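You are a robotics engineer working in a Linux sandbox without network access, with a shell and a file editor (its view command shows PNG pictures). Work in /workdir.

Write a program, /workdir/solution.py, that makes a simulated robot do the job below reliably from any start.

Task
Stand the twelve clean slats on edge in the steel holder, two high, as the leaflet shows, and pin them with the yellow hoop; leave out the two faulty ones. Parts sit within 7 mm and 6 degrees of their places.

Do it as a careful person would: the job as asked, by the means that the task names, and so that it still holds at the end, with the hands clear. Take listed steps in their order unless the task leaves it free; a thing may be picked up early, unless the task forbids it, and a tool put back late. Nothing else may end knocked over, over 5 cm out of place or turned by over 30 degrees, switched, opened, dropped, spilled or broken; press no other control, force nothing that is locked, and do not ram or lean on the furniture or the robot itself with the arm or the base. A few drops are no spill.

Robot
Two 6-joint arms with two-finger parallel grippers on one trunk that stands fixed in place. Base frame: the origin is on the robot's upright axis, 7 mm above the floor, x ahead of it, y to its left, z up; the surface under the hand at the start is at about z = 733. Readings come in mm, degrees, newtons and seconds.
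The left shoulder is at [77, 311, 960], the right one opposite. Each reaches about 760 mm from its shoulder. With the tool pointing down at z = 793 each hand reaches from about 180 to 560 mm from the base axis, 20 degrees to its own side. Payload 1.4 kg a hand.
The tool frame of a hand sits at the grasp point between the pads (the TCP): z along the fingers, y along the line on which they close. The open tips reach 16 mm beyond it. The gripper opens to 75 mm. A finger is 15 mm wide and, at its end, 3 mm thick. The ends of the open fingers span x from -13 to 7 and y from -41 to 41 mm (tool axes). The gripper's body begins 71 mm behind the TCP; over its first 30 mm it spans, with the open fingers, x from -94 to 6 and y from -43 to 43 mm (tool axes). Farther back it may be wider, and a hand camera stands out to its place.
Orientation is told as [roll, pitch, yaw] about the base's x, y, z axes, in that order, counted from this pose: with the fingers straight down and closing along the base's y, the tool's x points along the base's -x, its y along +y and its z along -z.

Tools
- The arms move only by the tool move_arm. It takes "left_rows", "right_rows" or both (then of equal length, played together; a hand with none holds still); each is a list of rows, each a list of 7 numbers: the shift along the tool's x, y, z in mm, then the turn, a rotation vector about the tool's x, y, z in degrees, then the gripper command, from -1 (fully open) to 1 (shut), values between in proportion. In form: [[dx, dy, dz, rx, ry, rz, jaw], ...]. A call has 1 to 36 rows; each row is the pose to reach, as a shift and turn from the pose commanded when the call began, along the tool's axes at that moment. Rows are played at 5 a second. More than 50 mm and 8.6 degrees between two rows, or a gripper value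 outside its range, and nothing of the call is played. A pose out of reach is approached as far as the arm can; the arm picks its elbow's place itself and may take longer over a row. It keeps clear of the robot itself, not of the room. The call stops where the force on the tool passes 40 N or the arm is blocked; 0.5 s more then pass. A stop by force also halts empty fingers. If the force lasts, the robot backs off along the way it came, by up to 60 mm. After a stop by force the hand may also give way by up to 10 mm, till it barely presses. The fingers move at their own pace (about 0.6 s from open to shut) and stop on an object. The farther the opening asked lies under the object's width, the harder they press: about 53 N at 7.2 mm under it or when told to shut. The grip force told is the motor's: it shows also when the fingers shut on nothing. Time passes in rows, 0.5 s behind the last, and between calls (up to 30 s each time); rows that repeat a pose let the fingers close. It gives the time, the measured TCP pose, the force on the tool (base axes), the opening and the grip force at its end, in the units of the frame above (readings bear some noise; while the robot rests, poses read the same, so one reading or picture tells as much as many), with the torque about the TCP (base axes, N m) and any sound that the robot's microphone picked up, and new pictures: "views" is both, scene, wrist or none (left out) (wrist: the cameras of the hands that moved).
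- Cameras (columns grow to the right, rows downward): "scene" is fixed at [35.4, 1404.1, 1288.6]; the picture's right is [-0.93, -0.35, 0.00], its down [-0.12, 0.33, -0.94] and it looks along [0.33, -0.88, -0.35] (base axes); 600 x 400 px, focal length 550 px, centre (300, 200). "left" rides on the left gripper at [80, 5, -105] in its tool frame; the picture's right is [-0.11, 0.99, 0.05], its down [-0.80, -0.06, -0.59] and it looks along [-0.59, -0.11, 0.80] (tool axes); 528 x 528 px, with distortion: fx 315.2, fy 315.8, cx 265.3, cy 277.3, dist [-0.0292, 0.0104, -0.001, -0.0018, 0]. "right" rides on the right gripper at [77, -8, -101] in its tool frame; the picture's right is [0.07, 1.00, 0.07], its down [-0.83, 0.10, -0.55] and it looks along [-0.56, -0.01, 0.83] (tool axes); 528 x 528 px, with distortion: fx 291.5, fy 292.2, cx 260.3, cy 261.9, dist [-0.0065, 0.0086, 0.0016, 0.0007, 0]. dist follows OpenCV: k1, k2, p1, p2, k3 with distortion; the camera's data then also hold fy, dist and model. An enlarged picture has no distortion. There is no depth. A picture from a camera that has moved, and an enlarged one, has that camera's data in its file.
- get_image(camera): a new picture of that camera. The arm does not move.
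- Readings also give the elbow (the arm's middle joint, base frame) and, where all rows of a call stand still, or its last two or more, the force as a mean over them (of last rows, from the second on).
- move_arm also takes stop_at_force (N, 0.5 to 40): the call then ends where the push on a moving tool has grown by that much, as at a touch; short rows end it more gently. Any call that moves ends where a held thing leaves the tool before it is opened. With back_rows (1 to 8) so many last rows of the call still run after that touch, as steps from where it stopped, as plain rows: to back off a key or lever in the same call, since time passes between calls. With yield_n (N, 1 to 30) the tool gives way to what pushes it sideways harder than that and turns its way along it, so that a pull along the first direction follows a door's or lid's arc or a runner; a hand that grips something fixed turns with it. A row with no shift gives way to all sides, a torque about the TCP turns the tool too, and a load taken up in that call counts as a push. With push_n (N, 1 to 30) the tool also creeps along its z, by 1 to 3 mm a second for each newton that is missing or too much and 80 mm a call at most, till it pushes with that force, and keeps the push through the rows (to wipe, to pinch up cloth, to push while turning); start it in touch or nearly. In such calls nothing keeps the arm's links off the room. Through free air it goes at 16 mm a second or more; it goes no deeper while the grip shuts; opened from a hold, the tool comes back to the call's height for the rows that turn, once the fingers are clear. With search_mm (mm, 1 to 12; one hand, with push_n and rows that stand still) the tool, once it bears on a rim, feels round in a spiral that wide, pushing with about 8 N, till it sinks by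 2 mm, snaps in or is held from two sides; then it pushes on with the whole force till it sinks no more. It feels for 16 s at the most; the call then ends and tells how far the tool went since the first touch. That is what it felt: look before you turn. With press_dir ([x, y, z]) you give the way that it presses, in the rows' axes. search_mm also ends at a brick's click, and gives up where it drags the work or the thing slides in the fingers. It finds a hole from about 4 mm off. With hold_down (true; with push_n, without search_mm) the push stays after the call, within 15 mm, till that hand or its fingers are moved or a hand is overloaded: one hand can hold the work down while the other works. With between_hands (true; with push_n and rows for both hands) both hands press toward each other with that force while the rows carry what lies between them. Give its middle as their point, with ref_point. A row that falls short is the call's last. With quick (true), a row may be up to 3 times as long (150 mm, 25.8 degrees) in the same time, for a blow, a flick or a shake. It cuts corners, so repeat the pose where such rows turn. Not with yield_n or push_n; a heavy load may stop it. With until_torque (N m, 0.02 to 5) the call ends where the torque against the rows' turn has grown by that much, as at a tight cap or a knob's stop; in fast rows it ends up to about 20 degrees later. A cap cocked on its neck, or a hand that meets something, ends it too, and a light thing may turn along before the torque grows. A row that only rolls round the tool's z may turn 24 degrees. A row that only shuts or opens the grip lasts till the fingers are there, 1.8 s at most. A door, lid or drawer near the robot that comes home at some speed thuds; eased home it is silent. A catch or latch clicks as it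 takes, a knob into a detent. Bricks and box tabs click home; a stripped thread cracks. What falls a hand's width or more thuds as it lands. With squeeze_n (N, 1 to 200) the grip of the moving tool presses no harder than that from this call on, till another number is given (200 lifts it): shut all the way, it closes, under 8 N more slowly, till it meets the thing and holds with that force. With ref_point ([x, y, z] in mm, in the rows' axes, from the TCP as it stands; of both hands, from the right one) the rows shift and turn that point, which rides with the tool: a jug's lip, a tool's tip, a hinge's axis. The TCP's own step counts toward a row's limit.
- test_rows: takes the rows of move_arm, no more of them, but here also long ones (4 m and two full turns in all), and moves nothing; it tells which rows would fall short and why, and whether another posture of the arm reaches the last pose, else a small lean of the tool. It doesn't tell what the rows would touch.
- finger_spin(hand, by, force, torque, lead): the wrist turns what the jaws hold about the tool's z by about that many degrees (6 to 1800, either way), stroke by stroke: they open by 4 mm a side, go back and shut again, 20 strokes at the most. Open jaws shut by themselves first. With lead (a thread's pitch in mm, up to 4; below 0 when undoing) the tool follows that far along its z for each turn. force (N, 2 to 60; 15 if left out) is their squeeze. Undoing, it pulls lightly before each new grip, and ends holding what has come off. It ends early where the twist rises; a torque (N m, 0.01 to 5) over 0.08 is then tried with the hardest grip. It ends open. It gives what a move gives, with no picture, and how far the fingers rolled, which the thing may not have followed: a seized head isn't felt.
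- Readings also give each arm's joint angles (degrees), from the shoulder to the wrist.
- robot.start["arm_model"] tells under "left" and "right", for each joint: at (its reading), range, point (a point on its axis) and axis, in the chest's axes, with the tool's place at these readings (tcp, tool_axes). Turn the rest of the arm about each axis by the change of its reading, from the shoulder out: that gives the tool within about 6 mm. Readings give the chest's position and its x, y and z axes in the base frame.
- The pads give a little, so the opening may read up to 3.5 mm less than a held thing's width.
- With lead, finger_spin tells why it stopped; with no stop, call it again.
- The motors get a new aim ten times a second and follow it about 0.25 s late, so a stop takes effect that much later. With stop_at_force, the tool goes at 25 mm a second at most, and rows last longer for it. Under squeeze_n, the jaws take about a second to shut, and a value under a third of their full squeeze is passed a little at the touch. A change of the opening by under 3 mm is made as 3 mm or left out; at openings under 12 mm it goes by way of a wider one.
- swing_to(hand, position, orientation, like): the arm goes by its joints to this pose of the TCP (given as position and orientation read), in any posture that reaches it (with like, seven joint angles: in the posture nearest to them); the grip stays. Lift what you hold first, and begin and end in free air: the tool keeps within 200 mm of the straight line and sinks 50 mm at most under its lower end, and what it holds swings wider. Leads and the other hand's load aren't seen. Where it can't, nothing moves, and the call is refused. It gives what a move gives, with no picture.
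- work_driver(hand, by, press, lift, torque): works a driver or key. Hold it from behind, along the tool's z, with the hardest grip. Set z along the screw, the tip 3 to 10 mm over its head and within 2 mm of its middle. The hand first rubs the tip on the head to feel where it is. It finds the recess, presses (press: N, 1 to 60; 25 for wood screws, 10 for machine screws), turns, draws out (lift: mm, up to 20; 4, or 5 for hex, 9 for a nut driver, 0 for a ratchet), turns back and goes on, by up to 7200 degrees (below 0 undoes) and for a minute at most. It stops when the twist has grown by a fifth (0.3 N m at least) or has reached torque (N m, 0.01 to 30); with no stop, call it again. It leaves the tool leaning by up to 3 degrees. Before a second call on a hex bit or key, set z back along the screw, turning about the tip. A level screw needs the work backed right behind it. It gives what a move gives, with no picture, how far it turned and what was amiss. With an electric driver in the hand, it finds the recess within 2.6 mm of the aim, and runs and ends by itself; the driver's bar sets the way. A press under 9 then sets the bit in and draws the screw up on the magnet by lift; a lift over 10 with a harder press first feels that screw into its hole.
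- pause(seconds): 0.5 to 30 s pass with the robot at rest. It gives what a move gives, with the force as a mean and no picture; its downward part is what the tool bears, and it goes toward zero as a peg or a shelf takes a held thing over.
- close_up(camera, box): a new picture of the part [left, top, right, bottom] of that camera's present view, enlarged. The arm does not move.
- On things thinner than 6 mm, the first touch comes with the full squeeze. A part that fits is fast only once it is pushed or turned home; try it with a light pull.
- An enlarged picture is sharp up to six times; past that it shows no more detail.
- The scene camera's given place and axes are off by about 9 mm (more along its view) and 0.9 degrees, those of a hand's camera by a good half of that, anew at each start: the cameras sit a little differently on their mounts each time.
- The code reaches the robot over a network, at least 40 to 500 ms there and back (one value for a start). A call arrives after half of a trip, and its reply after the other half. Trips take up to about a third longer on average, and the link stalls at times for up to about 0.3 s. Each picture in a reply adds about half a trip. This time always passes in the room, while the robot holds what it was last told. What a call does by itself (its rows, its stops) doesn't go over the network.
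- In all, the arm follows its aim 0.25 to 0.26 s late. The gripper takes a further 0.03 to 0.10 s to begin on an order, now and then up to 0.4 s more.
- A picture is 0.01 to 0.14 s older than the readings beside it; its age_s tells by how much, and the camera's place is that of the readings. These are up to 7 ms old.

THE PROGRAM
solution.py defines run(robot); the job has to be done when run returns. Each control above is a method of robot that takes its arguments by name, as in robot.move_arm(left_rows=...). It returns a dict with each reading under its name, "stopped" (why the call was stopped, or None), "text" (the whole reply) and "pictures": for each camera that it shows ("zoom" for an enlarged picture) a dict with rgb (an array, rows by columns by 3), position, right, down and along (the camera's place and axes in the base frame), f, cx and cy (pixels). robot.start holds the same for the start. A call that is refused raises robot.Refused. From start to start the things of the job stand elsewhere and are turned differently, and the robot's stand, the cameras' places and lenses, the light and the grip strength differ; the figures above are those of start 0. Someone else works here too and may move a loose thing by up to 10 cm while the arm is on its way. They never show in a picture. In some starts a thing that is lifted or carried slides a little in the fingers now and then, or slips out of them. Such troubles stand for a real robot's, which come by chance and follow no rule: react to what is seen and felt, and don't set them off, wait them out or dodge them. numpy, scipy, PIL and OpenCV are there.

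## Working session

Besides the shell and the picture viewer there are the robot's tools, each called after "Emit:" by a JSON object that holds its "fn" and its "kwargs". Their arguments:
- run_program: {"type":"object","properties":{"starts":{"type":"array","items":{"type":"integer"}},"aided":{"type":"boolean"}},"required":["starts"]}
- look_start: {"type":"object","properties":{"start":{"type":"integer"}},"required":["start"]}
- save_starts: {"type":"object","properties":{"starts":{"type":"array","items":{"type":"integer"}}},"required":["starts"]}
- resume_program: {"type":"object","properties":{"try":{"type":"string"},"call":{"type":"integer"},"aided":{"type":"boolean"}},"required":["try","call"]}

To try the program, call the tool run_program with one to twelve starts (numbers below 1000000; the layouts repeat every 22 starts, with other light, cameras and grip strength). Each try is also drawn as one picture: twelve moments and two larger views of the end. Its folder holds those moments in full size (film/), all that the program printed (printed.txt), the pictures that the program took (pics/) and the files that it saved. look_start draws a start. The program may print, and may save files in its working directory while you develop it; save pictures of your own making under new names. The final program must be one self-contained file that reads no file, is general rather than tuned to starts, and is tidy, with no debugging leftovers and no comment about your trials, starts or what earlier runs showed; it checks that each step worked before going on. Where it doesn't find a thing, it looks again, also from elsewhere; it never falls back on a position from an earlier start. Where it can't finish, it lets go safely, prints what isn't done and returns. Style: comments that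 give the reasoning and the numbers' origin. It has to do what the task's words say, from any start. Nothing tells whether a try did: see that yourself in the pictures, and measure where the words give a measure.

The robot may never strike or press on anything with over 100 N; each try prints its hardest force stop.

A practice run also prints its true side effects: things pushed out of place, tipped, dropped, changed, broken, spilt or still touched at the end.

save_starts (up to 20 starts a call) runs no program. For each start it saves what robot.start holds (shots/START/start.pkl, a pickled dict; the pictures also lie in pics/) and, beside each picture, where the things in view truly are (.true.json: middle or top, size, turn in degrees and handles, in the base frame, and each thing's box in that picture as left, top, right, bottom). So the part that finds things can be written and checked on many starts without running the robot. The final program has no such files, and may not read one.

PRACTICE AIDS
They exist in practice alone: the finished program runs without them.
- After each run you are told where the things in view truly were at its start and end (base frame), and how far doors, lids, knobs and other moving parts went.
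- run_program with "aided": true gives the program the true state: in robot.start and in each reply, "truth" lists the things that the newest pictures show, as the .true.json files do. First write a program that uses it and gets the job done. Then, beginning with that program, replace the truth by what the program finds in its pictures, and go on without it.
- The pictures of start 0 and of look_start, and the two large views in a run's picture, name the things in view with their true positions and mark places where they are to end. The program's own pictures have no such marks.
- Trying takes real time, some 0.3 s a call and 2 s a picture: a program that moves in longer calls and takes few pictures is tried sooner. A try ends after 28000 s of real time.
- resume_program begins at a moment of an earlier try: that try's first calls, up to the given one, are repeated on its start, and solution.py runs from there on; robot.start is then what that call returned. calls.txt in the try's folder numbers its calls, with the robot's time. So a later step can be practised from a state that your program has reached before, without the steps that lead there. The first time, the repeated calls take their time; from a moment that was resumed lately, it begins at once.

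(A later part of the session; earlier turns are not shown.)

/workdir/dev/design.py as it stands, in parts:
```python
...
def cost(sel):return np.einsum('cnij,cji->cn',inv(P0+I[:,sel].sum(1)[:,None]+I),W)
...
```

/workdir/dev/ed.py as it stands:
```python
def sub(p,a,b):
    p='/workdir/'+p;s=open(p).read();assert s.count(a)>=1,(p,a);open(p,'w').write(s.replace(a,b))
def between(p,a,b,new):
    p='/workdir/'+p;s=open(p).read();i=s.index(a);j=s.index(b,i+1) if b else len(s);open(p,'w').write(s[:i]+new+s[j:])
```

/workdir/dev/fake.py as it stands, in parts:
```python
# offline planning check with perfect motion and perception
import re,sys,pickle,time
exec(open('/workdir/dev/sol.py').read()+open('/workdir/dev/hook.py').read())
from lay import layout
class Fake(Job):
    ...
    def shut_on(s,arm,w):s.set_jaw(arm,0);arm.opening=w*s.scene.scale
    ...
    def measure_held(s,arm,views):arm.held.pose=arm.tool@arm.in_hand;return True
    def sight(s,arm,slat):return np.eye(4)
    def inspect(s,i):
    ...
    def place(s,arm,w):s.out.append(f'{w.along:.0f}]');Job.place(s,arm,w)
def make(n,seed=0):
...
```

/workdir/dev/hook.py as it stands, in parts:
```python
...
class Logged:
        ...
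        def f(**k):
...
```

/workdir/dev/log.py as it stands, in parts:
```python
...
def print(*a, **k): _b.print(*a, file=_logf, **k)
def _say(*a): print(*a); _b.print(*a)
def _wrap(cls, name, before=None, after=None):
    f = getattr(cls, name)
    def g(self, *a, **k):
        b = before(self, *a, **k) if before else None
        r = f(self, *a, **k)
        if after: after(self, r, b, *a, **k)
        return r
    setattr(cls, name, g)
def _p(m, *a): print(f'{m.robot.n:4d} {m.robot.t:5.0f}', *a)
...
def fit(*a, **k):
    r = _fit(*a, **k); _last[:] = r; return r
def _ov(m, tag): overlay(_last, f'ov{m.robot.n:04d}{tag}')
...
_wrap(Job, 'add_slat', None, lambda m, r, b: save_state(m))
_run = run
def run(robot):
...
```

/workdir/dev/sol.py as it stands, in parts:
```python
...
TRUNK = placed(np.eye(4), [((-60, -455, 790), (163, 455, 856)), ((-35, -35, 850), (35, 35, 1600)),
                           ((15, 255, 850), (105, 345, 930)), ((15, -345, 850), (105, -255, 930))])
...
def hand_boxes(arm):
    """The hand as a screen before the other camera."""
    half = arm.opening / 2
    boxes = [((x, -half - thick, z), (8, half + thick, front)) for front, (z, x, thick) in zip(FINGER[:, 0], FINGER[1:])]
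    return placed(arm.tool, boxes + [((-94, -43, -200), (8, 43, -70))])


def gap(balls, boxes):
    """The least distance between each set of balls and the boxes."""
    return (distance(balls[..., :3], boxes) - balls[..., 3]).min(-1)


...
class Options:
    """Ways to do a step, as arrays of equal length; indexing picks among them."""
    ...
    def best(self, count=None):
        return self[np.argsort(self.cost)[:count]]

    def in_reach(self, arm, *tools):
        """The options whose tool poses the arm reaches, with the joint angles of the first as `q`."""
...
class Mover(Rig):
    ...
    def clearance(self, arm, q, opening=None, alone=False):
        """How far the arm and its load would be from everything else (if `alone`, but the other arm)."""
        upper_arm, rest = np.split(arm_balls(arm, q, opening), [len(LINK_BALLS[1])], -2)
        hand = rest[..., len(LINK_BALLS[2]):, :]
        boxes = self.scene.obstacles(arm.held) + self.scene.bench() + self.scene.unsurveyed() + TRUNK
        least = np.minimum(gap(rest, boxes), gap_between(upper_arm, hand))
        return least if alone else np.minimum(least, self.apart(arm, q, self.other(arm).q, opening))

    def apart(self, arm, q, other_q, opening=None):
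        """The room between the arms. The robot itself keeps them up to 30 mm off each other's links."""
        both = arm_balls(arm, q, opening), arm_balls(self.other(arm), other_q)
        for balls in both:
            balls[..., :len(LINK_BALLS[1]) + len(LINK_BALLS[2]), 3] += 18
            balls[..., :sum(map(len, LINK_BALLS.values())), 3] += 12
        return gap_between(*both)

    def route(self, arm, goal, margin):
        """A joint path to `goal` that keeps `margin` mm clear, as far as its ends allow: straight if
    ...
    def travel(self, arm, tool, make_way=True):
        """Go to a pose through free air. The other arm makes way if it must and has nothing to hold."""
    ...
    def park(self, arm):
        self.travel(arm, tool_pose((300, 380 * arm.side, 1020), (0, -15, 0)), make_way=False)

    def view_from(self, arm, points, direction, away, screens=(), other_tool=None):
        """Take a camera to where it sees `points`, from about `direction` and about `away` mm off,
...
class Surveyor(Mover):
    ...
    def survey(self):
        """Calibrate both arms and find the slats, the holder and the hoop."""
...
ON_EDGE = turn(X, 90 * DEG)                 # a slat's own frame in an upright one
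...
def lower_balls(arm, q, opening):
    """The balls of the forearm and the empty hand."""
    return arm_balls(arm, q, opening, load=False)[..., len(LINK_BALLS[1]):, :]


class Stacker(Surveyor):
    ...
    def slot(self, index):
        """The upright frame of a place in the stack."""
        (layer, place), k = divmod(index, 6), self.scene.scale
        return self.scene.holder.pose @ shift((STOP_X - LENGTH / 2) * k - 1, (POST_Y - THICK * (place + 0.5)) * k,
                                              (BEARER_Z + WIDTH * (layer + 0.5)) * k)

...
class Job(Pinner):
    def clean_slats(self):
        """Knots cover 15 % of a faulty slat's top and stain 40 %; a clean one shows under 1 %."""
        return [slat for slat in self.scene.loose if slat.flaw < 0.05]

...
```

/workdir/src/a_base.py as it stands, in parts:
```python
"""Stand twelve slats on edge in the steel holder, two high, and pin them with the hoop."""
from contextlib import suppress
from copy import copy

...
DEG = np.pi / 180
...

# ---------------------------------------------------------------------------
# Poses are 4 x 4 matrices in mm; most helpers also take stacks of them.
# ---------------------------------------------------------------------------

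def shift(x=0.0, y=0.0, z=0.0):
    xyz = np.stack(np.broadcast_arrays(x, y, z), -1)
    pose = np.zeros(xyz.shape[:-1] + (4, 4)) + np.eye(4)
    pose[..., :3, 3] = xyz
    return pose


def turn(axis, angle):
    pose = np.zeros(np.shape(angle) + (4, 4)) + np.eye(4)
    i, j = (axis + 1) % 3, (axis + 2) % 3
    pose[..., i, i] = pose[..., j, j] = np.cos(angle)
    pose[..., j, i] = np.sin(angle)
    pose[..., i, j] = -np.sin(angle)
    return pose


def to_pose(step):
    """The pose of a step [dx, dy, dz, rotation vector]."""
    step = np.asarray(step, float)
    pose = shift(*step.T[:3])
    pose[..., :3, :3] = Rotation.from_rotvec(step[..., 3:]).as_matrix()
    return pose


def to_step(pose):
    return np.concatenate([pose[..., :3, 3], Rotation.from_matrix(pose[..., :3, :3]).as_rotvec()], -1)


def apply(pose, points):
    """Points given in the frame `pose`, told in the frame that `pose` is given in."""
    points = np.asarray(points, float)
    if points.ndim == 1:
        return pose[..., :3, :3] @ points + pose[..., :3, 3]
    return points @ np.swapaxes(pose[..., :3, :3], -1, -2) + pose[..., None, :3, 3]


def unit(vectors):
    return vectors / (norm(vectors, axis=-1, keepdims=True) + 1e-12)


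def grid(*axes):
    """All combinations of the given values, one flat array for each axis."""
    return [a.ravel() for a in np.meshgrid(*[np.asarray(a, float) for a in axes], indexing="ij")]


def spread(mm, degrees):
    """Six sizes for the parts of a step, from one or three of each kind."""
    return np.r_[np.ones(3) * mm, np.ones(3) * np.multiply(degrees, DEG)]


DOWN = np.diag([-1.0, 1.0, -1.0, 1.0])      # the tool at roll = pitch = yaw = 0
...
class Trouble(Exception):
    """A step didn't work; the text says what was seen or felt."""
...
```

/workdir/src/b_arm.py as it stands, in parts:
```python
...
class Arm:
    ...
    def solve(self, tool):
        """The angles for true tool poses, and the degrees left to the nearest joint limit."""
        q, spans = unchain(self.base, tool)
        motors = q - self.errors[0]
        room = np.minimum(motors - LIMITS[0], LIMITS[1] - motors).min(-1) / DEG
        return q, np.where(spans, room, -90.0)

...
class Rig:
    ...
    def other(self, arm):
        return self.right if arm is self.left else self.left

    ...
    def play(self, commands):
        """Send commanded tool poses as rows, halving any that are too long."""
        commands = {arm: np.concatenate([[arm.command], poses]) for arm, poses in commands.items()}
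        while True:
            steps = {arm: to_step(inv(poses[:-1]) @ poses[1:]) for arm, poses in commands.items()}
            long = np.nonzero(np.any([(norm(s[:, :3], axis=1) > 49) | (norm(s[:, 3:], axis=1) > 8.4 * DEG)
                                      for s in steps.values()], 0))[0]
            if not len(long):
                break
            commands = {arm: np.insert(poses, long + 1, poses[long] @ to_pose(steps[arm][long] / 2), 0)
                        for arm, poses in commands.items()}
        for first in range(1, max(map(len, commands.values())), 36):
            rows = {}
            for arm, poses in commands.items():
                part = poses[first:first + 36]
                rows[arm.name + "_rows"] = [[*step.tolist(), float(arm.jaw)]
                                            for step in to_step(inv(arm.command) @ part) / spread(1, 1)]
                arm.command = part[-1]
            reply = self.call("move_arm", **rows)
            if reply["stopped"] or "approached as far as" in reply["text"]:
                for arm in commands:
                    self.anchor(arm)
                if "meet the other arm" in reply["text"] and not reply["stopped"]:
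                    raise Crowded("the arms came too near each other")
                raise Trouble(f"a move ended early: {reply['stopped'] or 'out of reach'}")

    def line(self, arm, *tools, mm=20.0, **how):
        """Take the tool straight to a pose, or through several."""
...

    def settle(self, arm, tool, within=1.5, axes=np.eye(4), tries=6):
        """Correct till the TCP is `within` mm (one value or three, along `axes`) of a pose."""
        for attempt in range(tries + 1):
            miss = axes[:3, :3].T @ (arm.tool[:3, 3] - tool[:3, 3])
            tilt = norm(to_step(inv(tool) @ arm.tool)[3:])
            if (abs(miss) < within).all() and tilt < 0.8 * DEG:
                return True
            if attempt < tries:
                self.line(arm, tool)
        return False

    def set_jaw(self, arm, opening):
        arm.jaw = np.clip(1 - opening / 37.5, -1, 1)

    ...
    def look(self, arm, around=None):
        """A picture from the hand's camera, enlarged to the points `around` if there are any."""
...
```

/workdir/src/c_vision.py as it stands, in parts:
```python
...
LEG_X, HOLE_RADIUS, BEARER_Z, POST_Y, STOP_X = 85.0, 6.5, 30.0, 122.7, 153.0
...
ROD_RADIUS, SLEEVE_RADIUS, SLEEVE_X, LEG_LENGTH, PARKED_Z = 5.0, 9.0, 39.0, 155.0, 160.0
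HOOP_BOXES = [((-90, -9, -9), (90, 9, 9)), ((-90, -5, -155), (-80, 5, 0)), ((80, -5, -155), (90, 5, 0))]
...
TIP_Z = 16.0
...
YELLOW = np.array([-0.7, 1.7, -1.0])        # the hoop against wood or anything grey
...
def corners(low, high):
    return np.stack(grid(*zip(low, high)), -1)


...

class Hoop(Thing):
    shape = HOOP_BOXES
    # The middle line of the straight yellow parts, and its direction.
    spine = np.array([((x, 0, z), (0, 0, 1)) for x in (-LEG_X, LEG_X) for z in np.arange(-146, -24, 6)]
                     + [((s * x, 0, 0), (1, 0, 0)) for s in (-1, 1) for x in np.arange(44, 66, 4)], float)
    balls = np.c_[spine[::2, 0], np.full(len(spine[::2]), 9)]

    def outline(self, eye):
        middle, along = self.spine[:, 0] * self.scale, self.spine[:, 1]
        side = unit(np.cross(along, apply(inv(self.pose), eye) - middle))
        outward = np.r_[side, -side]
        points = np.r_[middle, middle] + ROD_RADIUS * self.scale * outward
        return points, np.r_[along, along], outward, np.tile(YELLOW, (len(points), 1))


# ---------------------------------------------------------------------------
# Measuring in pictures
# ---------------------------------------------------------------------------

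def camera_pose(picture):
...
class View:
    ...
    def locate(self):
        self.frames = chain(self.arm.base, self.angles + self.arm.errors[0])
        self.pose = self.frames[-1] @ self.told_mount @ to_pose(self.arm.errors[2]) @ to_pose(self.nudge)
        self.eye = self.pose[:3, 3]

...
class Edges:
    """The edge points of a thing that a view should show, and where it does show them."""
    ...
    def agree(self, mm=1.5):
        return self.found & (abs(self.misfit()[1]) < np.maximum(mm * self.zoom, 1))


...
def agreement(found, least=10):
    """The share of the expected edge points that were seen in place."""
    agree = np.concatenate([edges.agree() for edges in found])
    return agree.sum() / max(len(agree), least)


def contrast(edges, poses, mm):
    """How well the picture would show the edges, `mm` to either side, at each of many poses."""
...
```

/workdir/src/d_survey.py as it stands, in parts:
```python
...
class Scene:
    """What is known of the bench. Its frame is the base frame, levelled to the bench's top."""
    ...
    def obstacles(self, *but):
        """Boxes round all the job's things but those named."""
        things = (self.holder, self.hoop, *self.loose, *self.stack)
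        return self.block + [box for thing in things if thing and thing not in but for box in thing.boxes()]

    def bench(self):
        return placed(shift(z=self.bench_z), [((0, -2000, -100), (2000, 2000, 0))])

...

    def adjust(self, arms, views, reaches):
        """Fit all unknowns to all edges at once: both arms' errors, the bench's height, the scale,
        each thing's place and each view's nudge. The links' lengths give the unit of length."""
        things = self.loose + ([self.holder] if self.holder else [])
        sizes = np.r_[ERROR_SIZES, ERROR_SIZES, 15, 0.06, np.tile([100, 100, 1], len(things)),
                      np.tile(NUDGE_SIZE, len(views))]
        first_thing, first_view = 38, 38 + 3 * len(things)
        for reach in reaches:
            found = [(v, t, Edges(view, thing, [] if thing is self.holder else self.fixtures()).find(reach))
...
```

```bash
cd /workdir && cat > /tmp/e.py <<'EOF'
import sys;sys.path.insert(0,'/workdir/dev')
from ed import *
sub('src/a_base.py','from contextlib import suppress\n','import re\nfrom contextlib import suppress\n')
sub('src/b_arm.py','''            if reply["stopped"] or "approached as far as" in reply["text"]:
''','''            # A row that falls short on the way does no harm so long as the last one gets there.
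            short = re.findall(r"\\d+", " ".join(re.findall(r"as far as the arm can:([^(]*)", reply["text"])))
            astray = max(norm((arm.command - arm.told_tool)[:3, 3]) for arm in commands) > 30
            if reply["stopped"] or str(len(part)) in short or (short and astray):
''')
between('src/b_arm.py','    def settle','    def set_jaw','''    def settle(self, arm, tool, within=1.5, axes=np.eye(4), tries=6, point=(0, 0, 0)):
        """Correct till a `point` of the tool is `within` mm (one value or three, along `axes`) of its place."""
        for _ in range(tries):
            miss = axes[:3, :3].T @ (apply(arm.tool, point) - apply(tool, point))
            if (abs(miss) < within).all() and norm(to_step(inv(tool) @ arm.tool)[3:]) < 0.8 * DEG:
                return
            self.line(arm, tool)

''')
between('src/c_vision.py','class Hoop','# ------','''class Hoop(Thing):
    shape = HOOP_BOXES
    # The middle line of the straight yellow parts, and its direction; then the legs' round ends.
    spine = np.array([((x, 0, z), (0, 0, 1)) for x in (-LEG_X, LEG_X) for z in np.arange(-146, -24, 6)]
                     + [((s * x, 0, 0), (1, 0, 0)) for s in (-1, 1) for x in np.arange(44, 66, 4)]
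                     + [((x, 0, ROD_RADIUS - LEG_LENGTH), unit(np.array([1, 0, slope])))
                        for x in (-LEG_X, LEG_X) for slope in (-1, 0, 1)], float)
    # The round sleeve rolls between the pads by up to 6 degrees, which swings the legs.
    balls = np.c_[spine[::2, 0], 9 - spine[::2, 0, Z] / 15]

    def outline(self, eye):
        middle, along = np.tile(self.spine[:, 0], (2, 1)), np.r_[self.spine[:, 1], -self.spine[:, 1]]
        outward = unit(np.cross(along, apply(inv(self.pose), eye) - middle * self.scale))
        keep = (middle[:, Z] > ROD_RADIUS - LEG_LENGTH) | (outward[:, Z] < 0)
        points = (middle + ROD_RADIUS * outward) * self.scale
        return points[keep], along[keep], outward[keep], np.tile(YELLOW, (keep.sum(), 1))


''')
sub('src/d_survey.py','    def adjust(self','''    def register(self, view, screens):
        """Move a view so that it shows the holder's holes where they are known to be."""
        seen = copy(self.holder)
        if agreement(fit(seen, [view], spread((2, 2, 1), (0.01, 0.01, 0.5)), (5, 3, 2), screens)) > 0.5:
            view.nudge = to_step(inv(view.pose) @ self.holder.pose @ inv(seen.pose) @ view.pose)
            view.locate()

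    def adjust(self''')
open('/workdir/src/i_hoop.py','w').write('''# ---------------------------------------------------------------------------
# The hoop: its legs have 1.5 mm of play in the holes, and their round ends find in from about 3 mm
# ---------------------------------------------------------------------------

HOLE_DEPTH = 24.5
HOOP_POINTS = np.stack(grid((-98, 98), (-12, 12), (-172, -150, -80, 5)), -1)       # to have in view


class Pinner(Raker):

    def hoop_place(self, lift, x=0.0, y=0.0):
        """The upright hoop with its legs' ends `lift` mm over the holes."""
        return self.scene.holder.pose @ shift(x, y, (BEARER_Z + LEG_LENGTH) * self.scene.scale + lift)

    def legs_ends(self, pose):
        """Where the legs of a hoop at `pose` end, counted from the holes' mouths."""
        k = self.scene.scale
        return apply(inv(self.scene.holder.pose) @ pose, (0, 0, -LEG_LENGTH * k)) - [0, 0, BEARER_Z * k]

    def measure_hoop(self, eye):
        """Find the hoop near where it should be, in two enlarged views some 60 degrees apart."""
        scene, hoop, views = self.scene, self.scene.hoop, []
        points = apply(hoop.pose, HOOP_POINTS * hoop.scale)
        directions = [(-1, 0.7 * eye.side, 0.8), (0.3, eye.side, 0.8)]
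        for direction in sorted(directions, key=lambda way: (hoop.middle - eye.tool[:3, 3]) @ unit(np.array(way))):
            self.view_from(eye, points, direction, 270, scene.obstacles(hoop))
            views.append(self.look(eye, points))
        hand = hand_boxes(self.other(eye))
        if self.other(eye).held:
            for view in views:
                scene.register(view, scene.obstacles(scene.holder) + hand)
        screens = scene.obstacles(hoop) + hand
        x, y, z, roll, pitch = grid(np.arange(-12, 13, 4), (-4, 0, 4), (-4, 0, 4), *[np.arange(-12, 13, 1.5) * DEG] * 2)
        poses = hoop.pose @ shift(x, y, z) @ turn(Y, pitch) @ turn(X, roll)
        seen = Hoop(poses[np.argmax(sum(contrast(Edges(view, hoop, screens), poses, 3) for view in views))], hoop.scale)
        if agreement(fit(seen, views, spread(4, 3), (5, 3, 2), screens), 60) < 0.65:
            return False
        hoop.pose = seen.pose
        return True

    def hoop_grips(self, arm):
        """Grips on the sleeve, from any side of it, with which the arm reaches the holes too."""
        scene = self.scene
        flip, along, pitch, roll = grid((0, np.pi), (0, -20), np.arange(0, 61, 5) * DEG, np.arange(-100, 101, 5) * DEG)
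        grip = turn(X, roll) @ shift(along) @ turn(Y, -pitch) @ DOWN @ shift(z=-4)
        # If the hoop lies on the bench, the tips stay back by as much as they must.
        lowest = apply(scene.hoop.pose @ turn(Z, flip) @ grip, corners((-6, -15, TIP_Z), (7, 15, TIP_Z)))[..., Z].min(1)
        back = np.maximum(scene.bench_z + 1 - lowest, 0) / np.cos(pitch)
        grip = grip @ shift(z=-back)
        tool = scene.hoop.pose @ turn(Z, flip) @ grip
        options = Options(flip=flip, grip=grip, tool=tool, cost=pitch ** 2 + roll ** 2 + abs(along) / 100 + back / 3)
        stations = (self.hoop_place(105 * scene.scale + 35, -38, -25), self.hoop_place(-25, 0, -25))
        options = options.in_reach(arm, tool, tool @ shift(z=-50), shift(z=120) @ tool, *[pose @ grip for pose in stations])
        for q, boxes in ((options.q, scene.obstacles(scene.hoop)),):
            balls = lower_balls(arm, q, 40)
        return options[(gap(balls, boxes + TRUNK) > 5) & (gap(balls[:, -1:], scene.hoop.boxes() + scene.bench()) > 8)].best()

    def take_hoop(self):
        """The left hand is the first choice: that leaves the holder's open side to the right camera."""
        hoop = self.scene.hoop
        ways = {arm: self.hoop_grips(arm) for arm in self.arms}
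        arm = min(self.arms, key=lambda arm: ways[arm].cost.min(initial=np.inf) - 2 * arm.side)
        if not len(ways[arm]):
            raise Trouble("no hand gets at the hoop")
        way = ways[arm][0]
        self.set_jaw(arm, 40)
        self.travel(arm, way.tool @ shift(z=-50))
        self.settle(arm, way.tool, (3, 1.5, 2), way.tool, 4)
        self.shut_on(arm, 2 * SLEEVE_RADIUS)
        arm.held, arm.in_hand = hoop, inv(arm.tool) @ hoop.pose @ turn(Z, way.flip)
        arm.in_hand[Y, 3] = 0
        self.line(arm, shift(z=70) @ way.tool, mm=8, touching=True)
        return arm

    def bring_hoop(self, arm):
        """Over the posts and the stack, then down the stack's open side."""
        grip = inv(arm.in_hand)
        self.travel(arm, self.hoop_place(105 * self.scene.scale + 35, -38, -25) @ grip)
        self.line(arm, self.hoop_place(100, 0, -25) @ grip, self.hoop_place(22, 0, -14) @ grip)

    def lower_hoop(self, arm, x, y):
        """Try the legs at one spot with about 3 N; pressed harder on the rim, the hoop would fold over."""
        grip, ends = inv(arm.in_hand), apply(arm.in_hand, (0, 0, -LEG_LENGTH * self.scene.scale))
        for lift in (7, 3):
            self.settle(arm, self.hoop_place(lift, x, y) @ grip, (1.2, 1.2, 2), self.scene.holder.pose, 4, ends)
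        for lift in (-2, -6, -11):
            self.line(arm, self.hoop_place(lift, x, y) @ grip, mm=2, touching=True)
            if self.legs_ends(arm.tool @ arm.in_hand)[Z] < -5:
                self.line(arm, self.hoop_place(-HOLE_DEPTH - 6) @ grip, mm=4, touching=True)
                return self.legs_ends(arm.tool @ arm.in_hand)[Z] < -14
        return False

    def insert_hoop(self, arm):
        """Look, try and look again, till the legs are seen to be in. Later tries feel round the holes."""
        hoop = arm.held
        for x, y in ((0, 0), (0, 0), (-2, 0), (0, 2), (2, 0), (0, -2), (-3, 2), (3, 2), (3, -2), (-3, -2)):
            for _ in range(3):
                self.settle(arm, self.hoop_place(14, 0, -3) @ inv(arm.in_hand), 3)
                if self.measure_held_hoop(arm) < 6:
                    break
            if self.lower_hoop(arm, x, y):
                self.measure_held_hoop(arm)
                *aside, lift = self.legs_ends(hoop.pose)
                if norm(aside) < 6 and lift < -12:
                    return
            self.line(arm, shift(z=14 - self.legs_ends(arm.tool @ arm.in_hand)[Z]) @ arm.tool, mm=8, touching=True)
        raise Trouble("the hoop's legs don't go into the holes")

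    def measure_held_hoop(self, arm):
        """Find how the hoop hangs in the fingers. Gives how far its legs' ends were off."""
        hoop = arm.held
        hoop.pose = expected = arm.tool @ arm.in_hand
        if not self.measure_hoop(self.other(arm)):
            raise Trouble("the hoop in the hand can't be made out")
        arm.in_hand = inv(arm.tool) @ hoop.pose
        return norm(self.legs_ends(hoop.pose) - self.legs_ends(expected))

    def release_hoop(self, arm):
        """Leave it leaning on the slats, by 2 degrees; the other way, the holes' play would allow 8."""
        depth = self.legs_ends(arm.held.pose)[Z] - 3
        self.line(arm, self.hoop_place(depth, 0, 5) @ turn(X, -2 * DEG) @ inv(arm.in_hand), mm=3,
                  force=self.scene.holder.pose[:3, Y])
        arm.held.pose = self.hoop_place(-HOLE_DEPTH * self.scene.scale, 0, 4) @ turn(X, -1.5 * DEG)
        self.grip(arm, 40)
        arm.held = None
        self.line(arm, arm.tool @ shift(z=-50), mm=12)

    def pinned(self):
        off = to_step(inv(self.hoop_place(-HOLE_DEPTH * self.scene.scale)) @ self.scene.hoop.pose)
        return norm(self.legs_ends(self.scene.hoop.pose)[:2]) < 6 and abs(off[Z]) < 4 and norm(off[3:]) < 4 * DEG

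    def pin(self):
        self.measure_hoop(self.left)
        arm = self.take_hoop()
        self.bring_hoop(arm)
        self.insert_hoop(arm)
        self.release_hoop(arm)
        self.measure_hoop(self.right)


''')
sub('dev/log.py','_run = run','''def _ends(m, arm): return m.legs_ends(arm.tool @ arm.in_hand)
_wrap(Pinner, 'measure_hoop', lambda m, e: m.scene.hoop.pose, lambda m, r, b, e: (_p(m, '  hoop', e.name, r, to_step(inv(b) @ m.scene.hoop.pose) / spread(1, 1), [(int(f.agree().sum()), len(f.found)) for f in _last], 'ends', m.legs_ends(m.scene.hoop.pose), 'tilt', to_step(inv(m.scene.holder.pose) @ m.scene.hoop.pose)[3:] / DEG), _ov(m, 'h')))
_wrap(Pinner, 'lower_hoop', None, lambda m, r, b, arm, x, y: _p(m, '  lower', x, y, r, _ends(m, arm)))
_run = run''')
EOF
python3 /tmp/e.py
cat > dev/t_hoop.py <<'EOF'
def run(robot):
    m = Job(robot, Scene()); m.survey()
    _wrap(Rig, 'line', None, lambda m, r, b, arm, *a, **k: arm.held and _ends(m, arm)[2] < 12 and _p(m, '      want', m.legs_ends(a[-1] @ arm.in_hand), 'is', _ends(m, arm)))
    m.measure_hoop(m.left); arm = m.take_hoop(); m.bring_hoop(arm)
    for i in range(3):
        m.insert_hoop(arm)
        if i < 2: m.line(arm, shift(z=45) @ arm.tool, mm=8, touching=True)
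    m.release_hoop(arm); m.measure_hoop(m.right); _say(m.pinned())
    m.park(m.right)
    print(robot.move_arm(right_rows=[[-40 * i, 0, 0, 0, 0, 0, -1] for i in list(range(1, 18)) + list(range(16, -1, -1))])['text'][-600:])
EOF
sed -i 's/    def sight(s,arm,slat):return np.eye(4)/    def sight(s,arm,slat):return np.eye(4)\n    def measure_hoop(s,eye):Job.measure_hoop(s,eye);return True/' dev/fake.py
cat > dev/fh.py <<'EOF'
from fake import *
for n in range(int(sys.argv[2]),22,2):
    j=make(n,int(sys.argv[1]));sc=j.scene;t=time.time()
    for i,s in enumerate(j.clean_slats()):sc.loose.remove(s);s.pose=j.slot(i)@ON_EDGE;sc.stack.append(s)
    for a in j.arms:j.park(a)
    try:
        w=j.hoop_grips(j.left)[0];j.measure_hoop(j.left);a=j.take_hoop();j.park(j.right)
        g=a.solve(j.hoop_place(105*sc.scale+35,-38,-25)@inv(a.in_hand))[0];p=j.route(a,g,24)
        r='none' if p is None else (j.clearance(a,p)[::3].round())
        j.bring_hoop(a);j.insert_hoop(a);j.release_hoop(a);print(n,a.name,round(w.cost,1),r,round(time.time()-t),j.out)
    except Trouble as e:print(n,e)
EOF
./build.sh dev/hook.py dev/t_hoop.py dev/log.py; cd dev; export OMP_NUM_THREADS=1 OPENBLAS_NUM_THREADS=1; python3 fh.py 1 0 > /tmp/f1 2>&1 & python3 fh.py 1 1 > /tmp/f2 2>&1; wait; cat /tmp/f1 /tmp/f2 | cut -c1-150
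```

```text
0 left 0.5 [25. 37. 43. 38. 32. 41. 59. 65. 72. 72. 45.] 1 []
2 left 0.5 [21. 39. 42. 36. 29. 37. 56. 66. 71. 77. 62.] 1 []
4 left 0.9 [21. 39. 42. 35. 24. 31. 51. 60. 67. 76. 61.] 1 []
6 left 0.4 [22. 40. 43. 34. 25. 33. 54. 61. 68. 81. 51.] 1 []
8 left 0.8 [20. 40. 41. 57. 83. 69. 53. 46. 54. 47. 42. 44.] 1 []
10 left 0.7 [23. 38. 42. 37. 29. 37. 58. 64. 70. 81. 51.] 1 []
12 left 0.6 [22. 38. 43. 36. 30. 39. 59. 66. 71. 81. 51.] 1 []
14 left 0.8 [24. 37. 42. 38. 30. 38. 57. 64. 70. 81. 51.] 1 []
16 left 0.8 [22. 38. 42. 36. 29. 37. 58. 65. 70. 81. 51.] 1 []
18 left 0.9 [23. 39. 43. 35. 26. 34. 54. 61. 69. 81. 51.] 1 []
20 left 0.2 [25. 37. 44. 38. 33. 42. 59. 66. 72. 72. 45.] 1 []
1 left 0.5 [22. 39. 43. 35. 27. 35. 56. 63. 69. 81. 51.] 1 []
3 left 1.1 [22. 39. 43. 34. 26. 35. 56. 63. 69. 81. 51.] 1 []
5 left 0.6 [19. 41. 42. 58. 82. 66. 50. 44. 52. 46. 41. 44.] 1 []
7 left 1.0 [27. 35. 44. 37. 25. 29. 38. 37. 39.] 1 []
9 left 0.5 [26. 36. 43. 40. 36. 44. 62. 68. 73. 72. 45.] 1 []
11 left 0.7 [19. 41. 42. 57. 82. 65. 50. 44. 52. 46. 41. 44.] 1 []
13 left 1.2 [21. 39. 42. 35. 24. 32. 51. 60. 67. 77. 61.] 1 []
15 left 1.0 [19. 40. 41. 56. 82. 65. 50. 45. 53. 47. 42. 44.] 1 []
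17 left 0.7 [23. 39. 43. 35. 26. 34. 54. 61. 69. 81. 51.] 1 []
19 left 0.5 [24. 38. 42. 38. 30. 37. 57. 64. 70. 81. 51.] 1 []
21 left 0.8 [21. 39. 42. 35. 26. 33. 52. 61. 68. 77. 61.] 1 []
```

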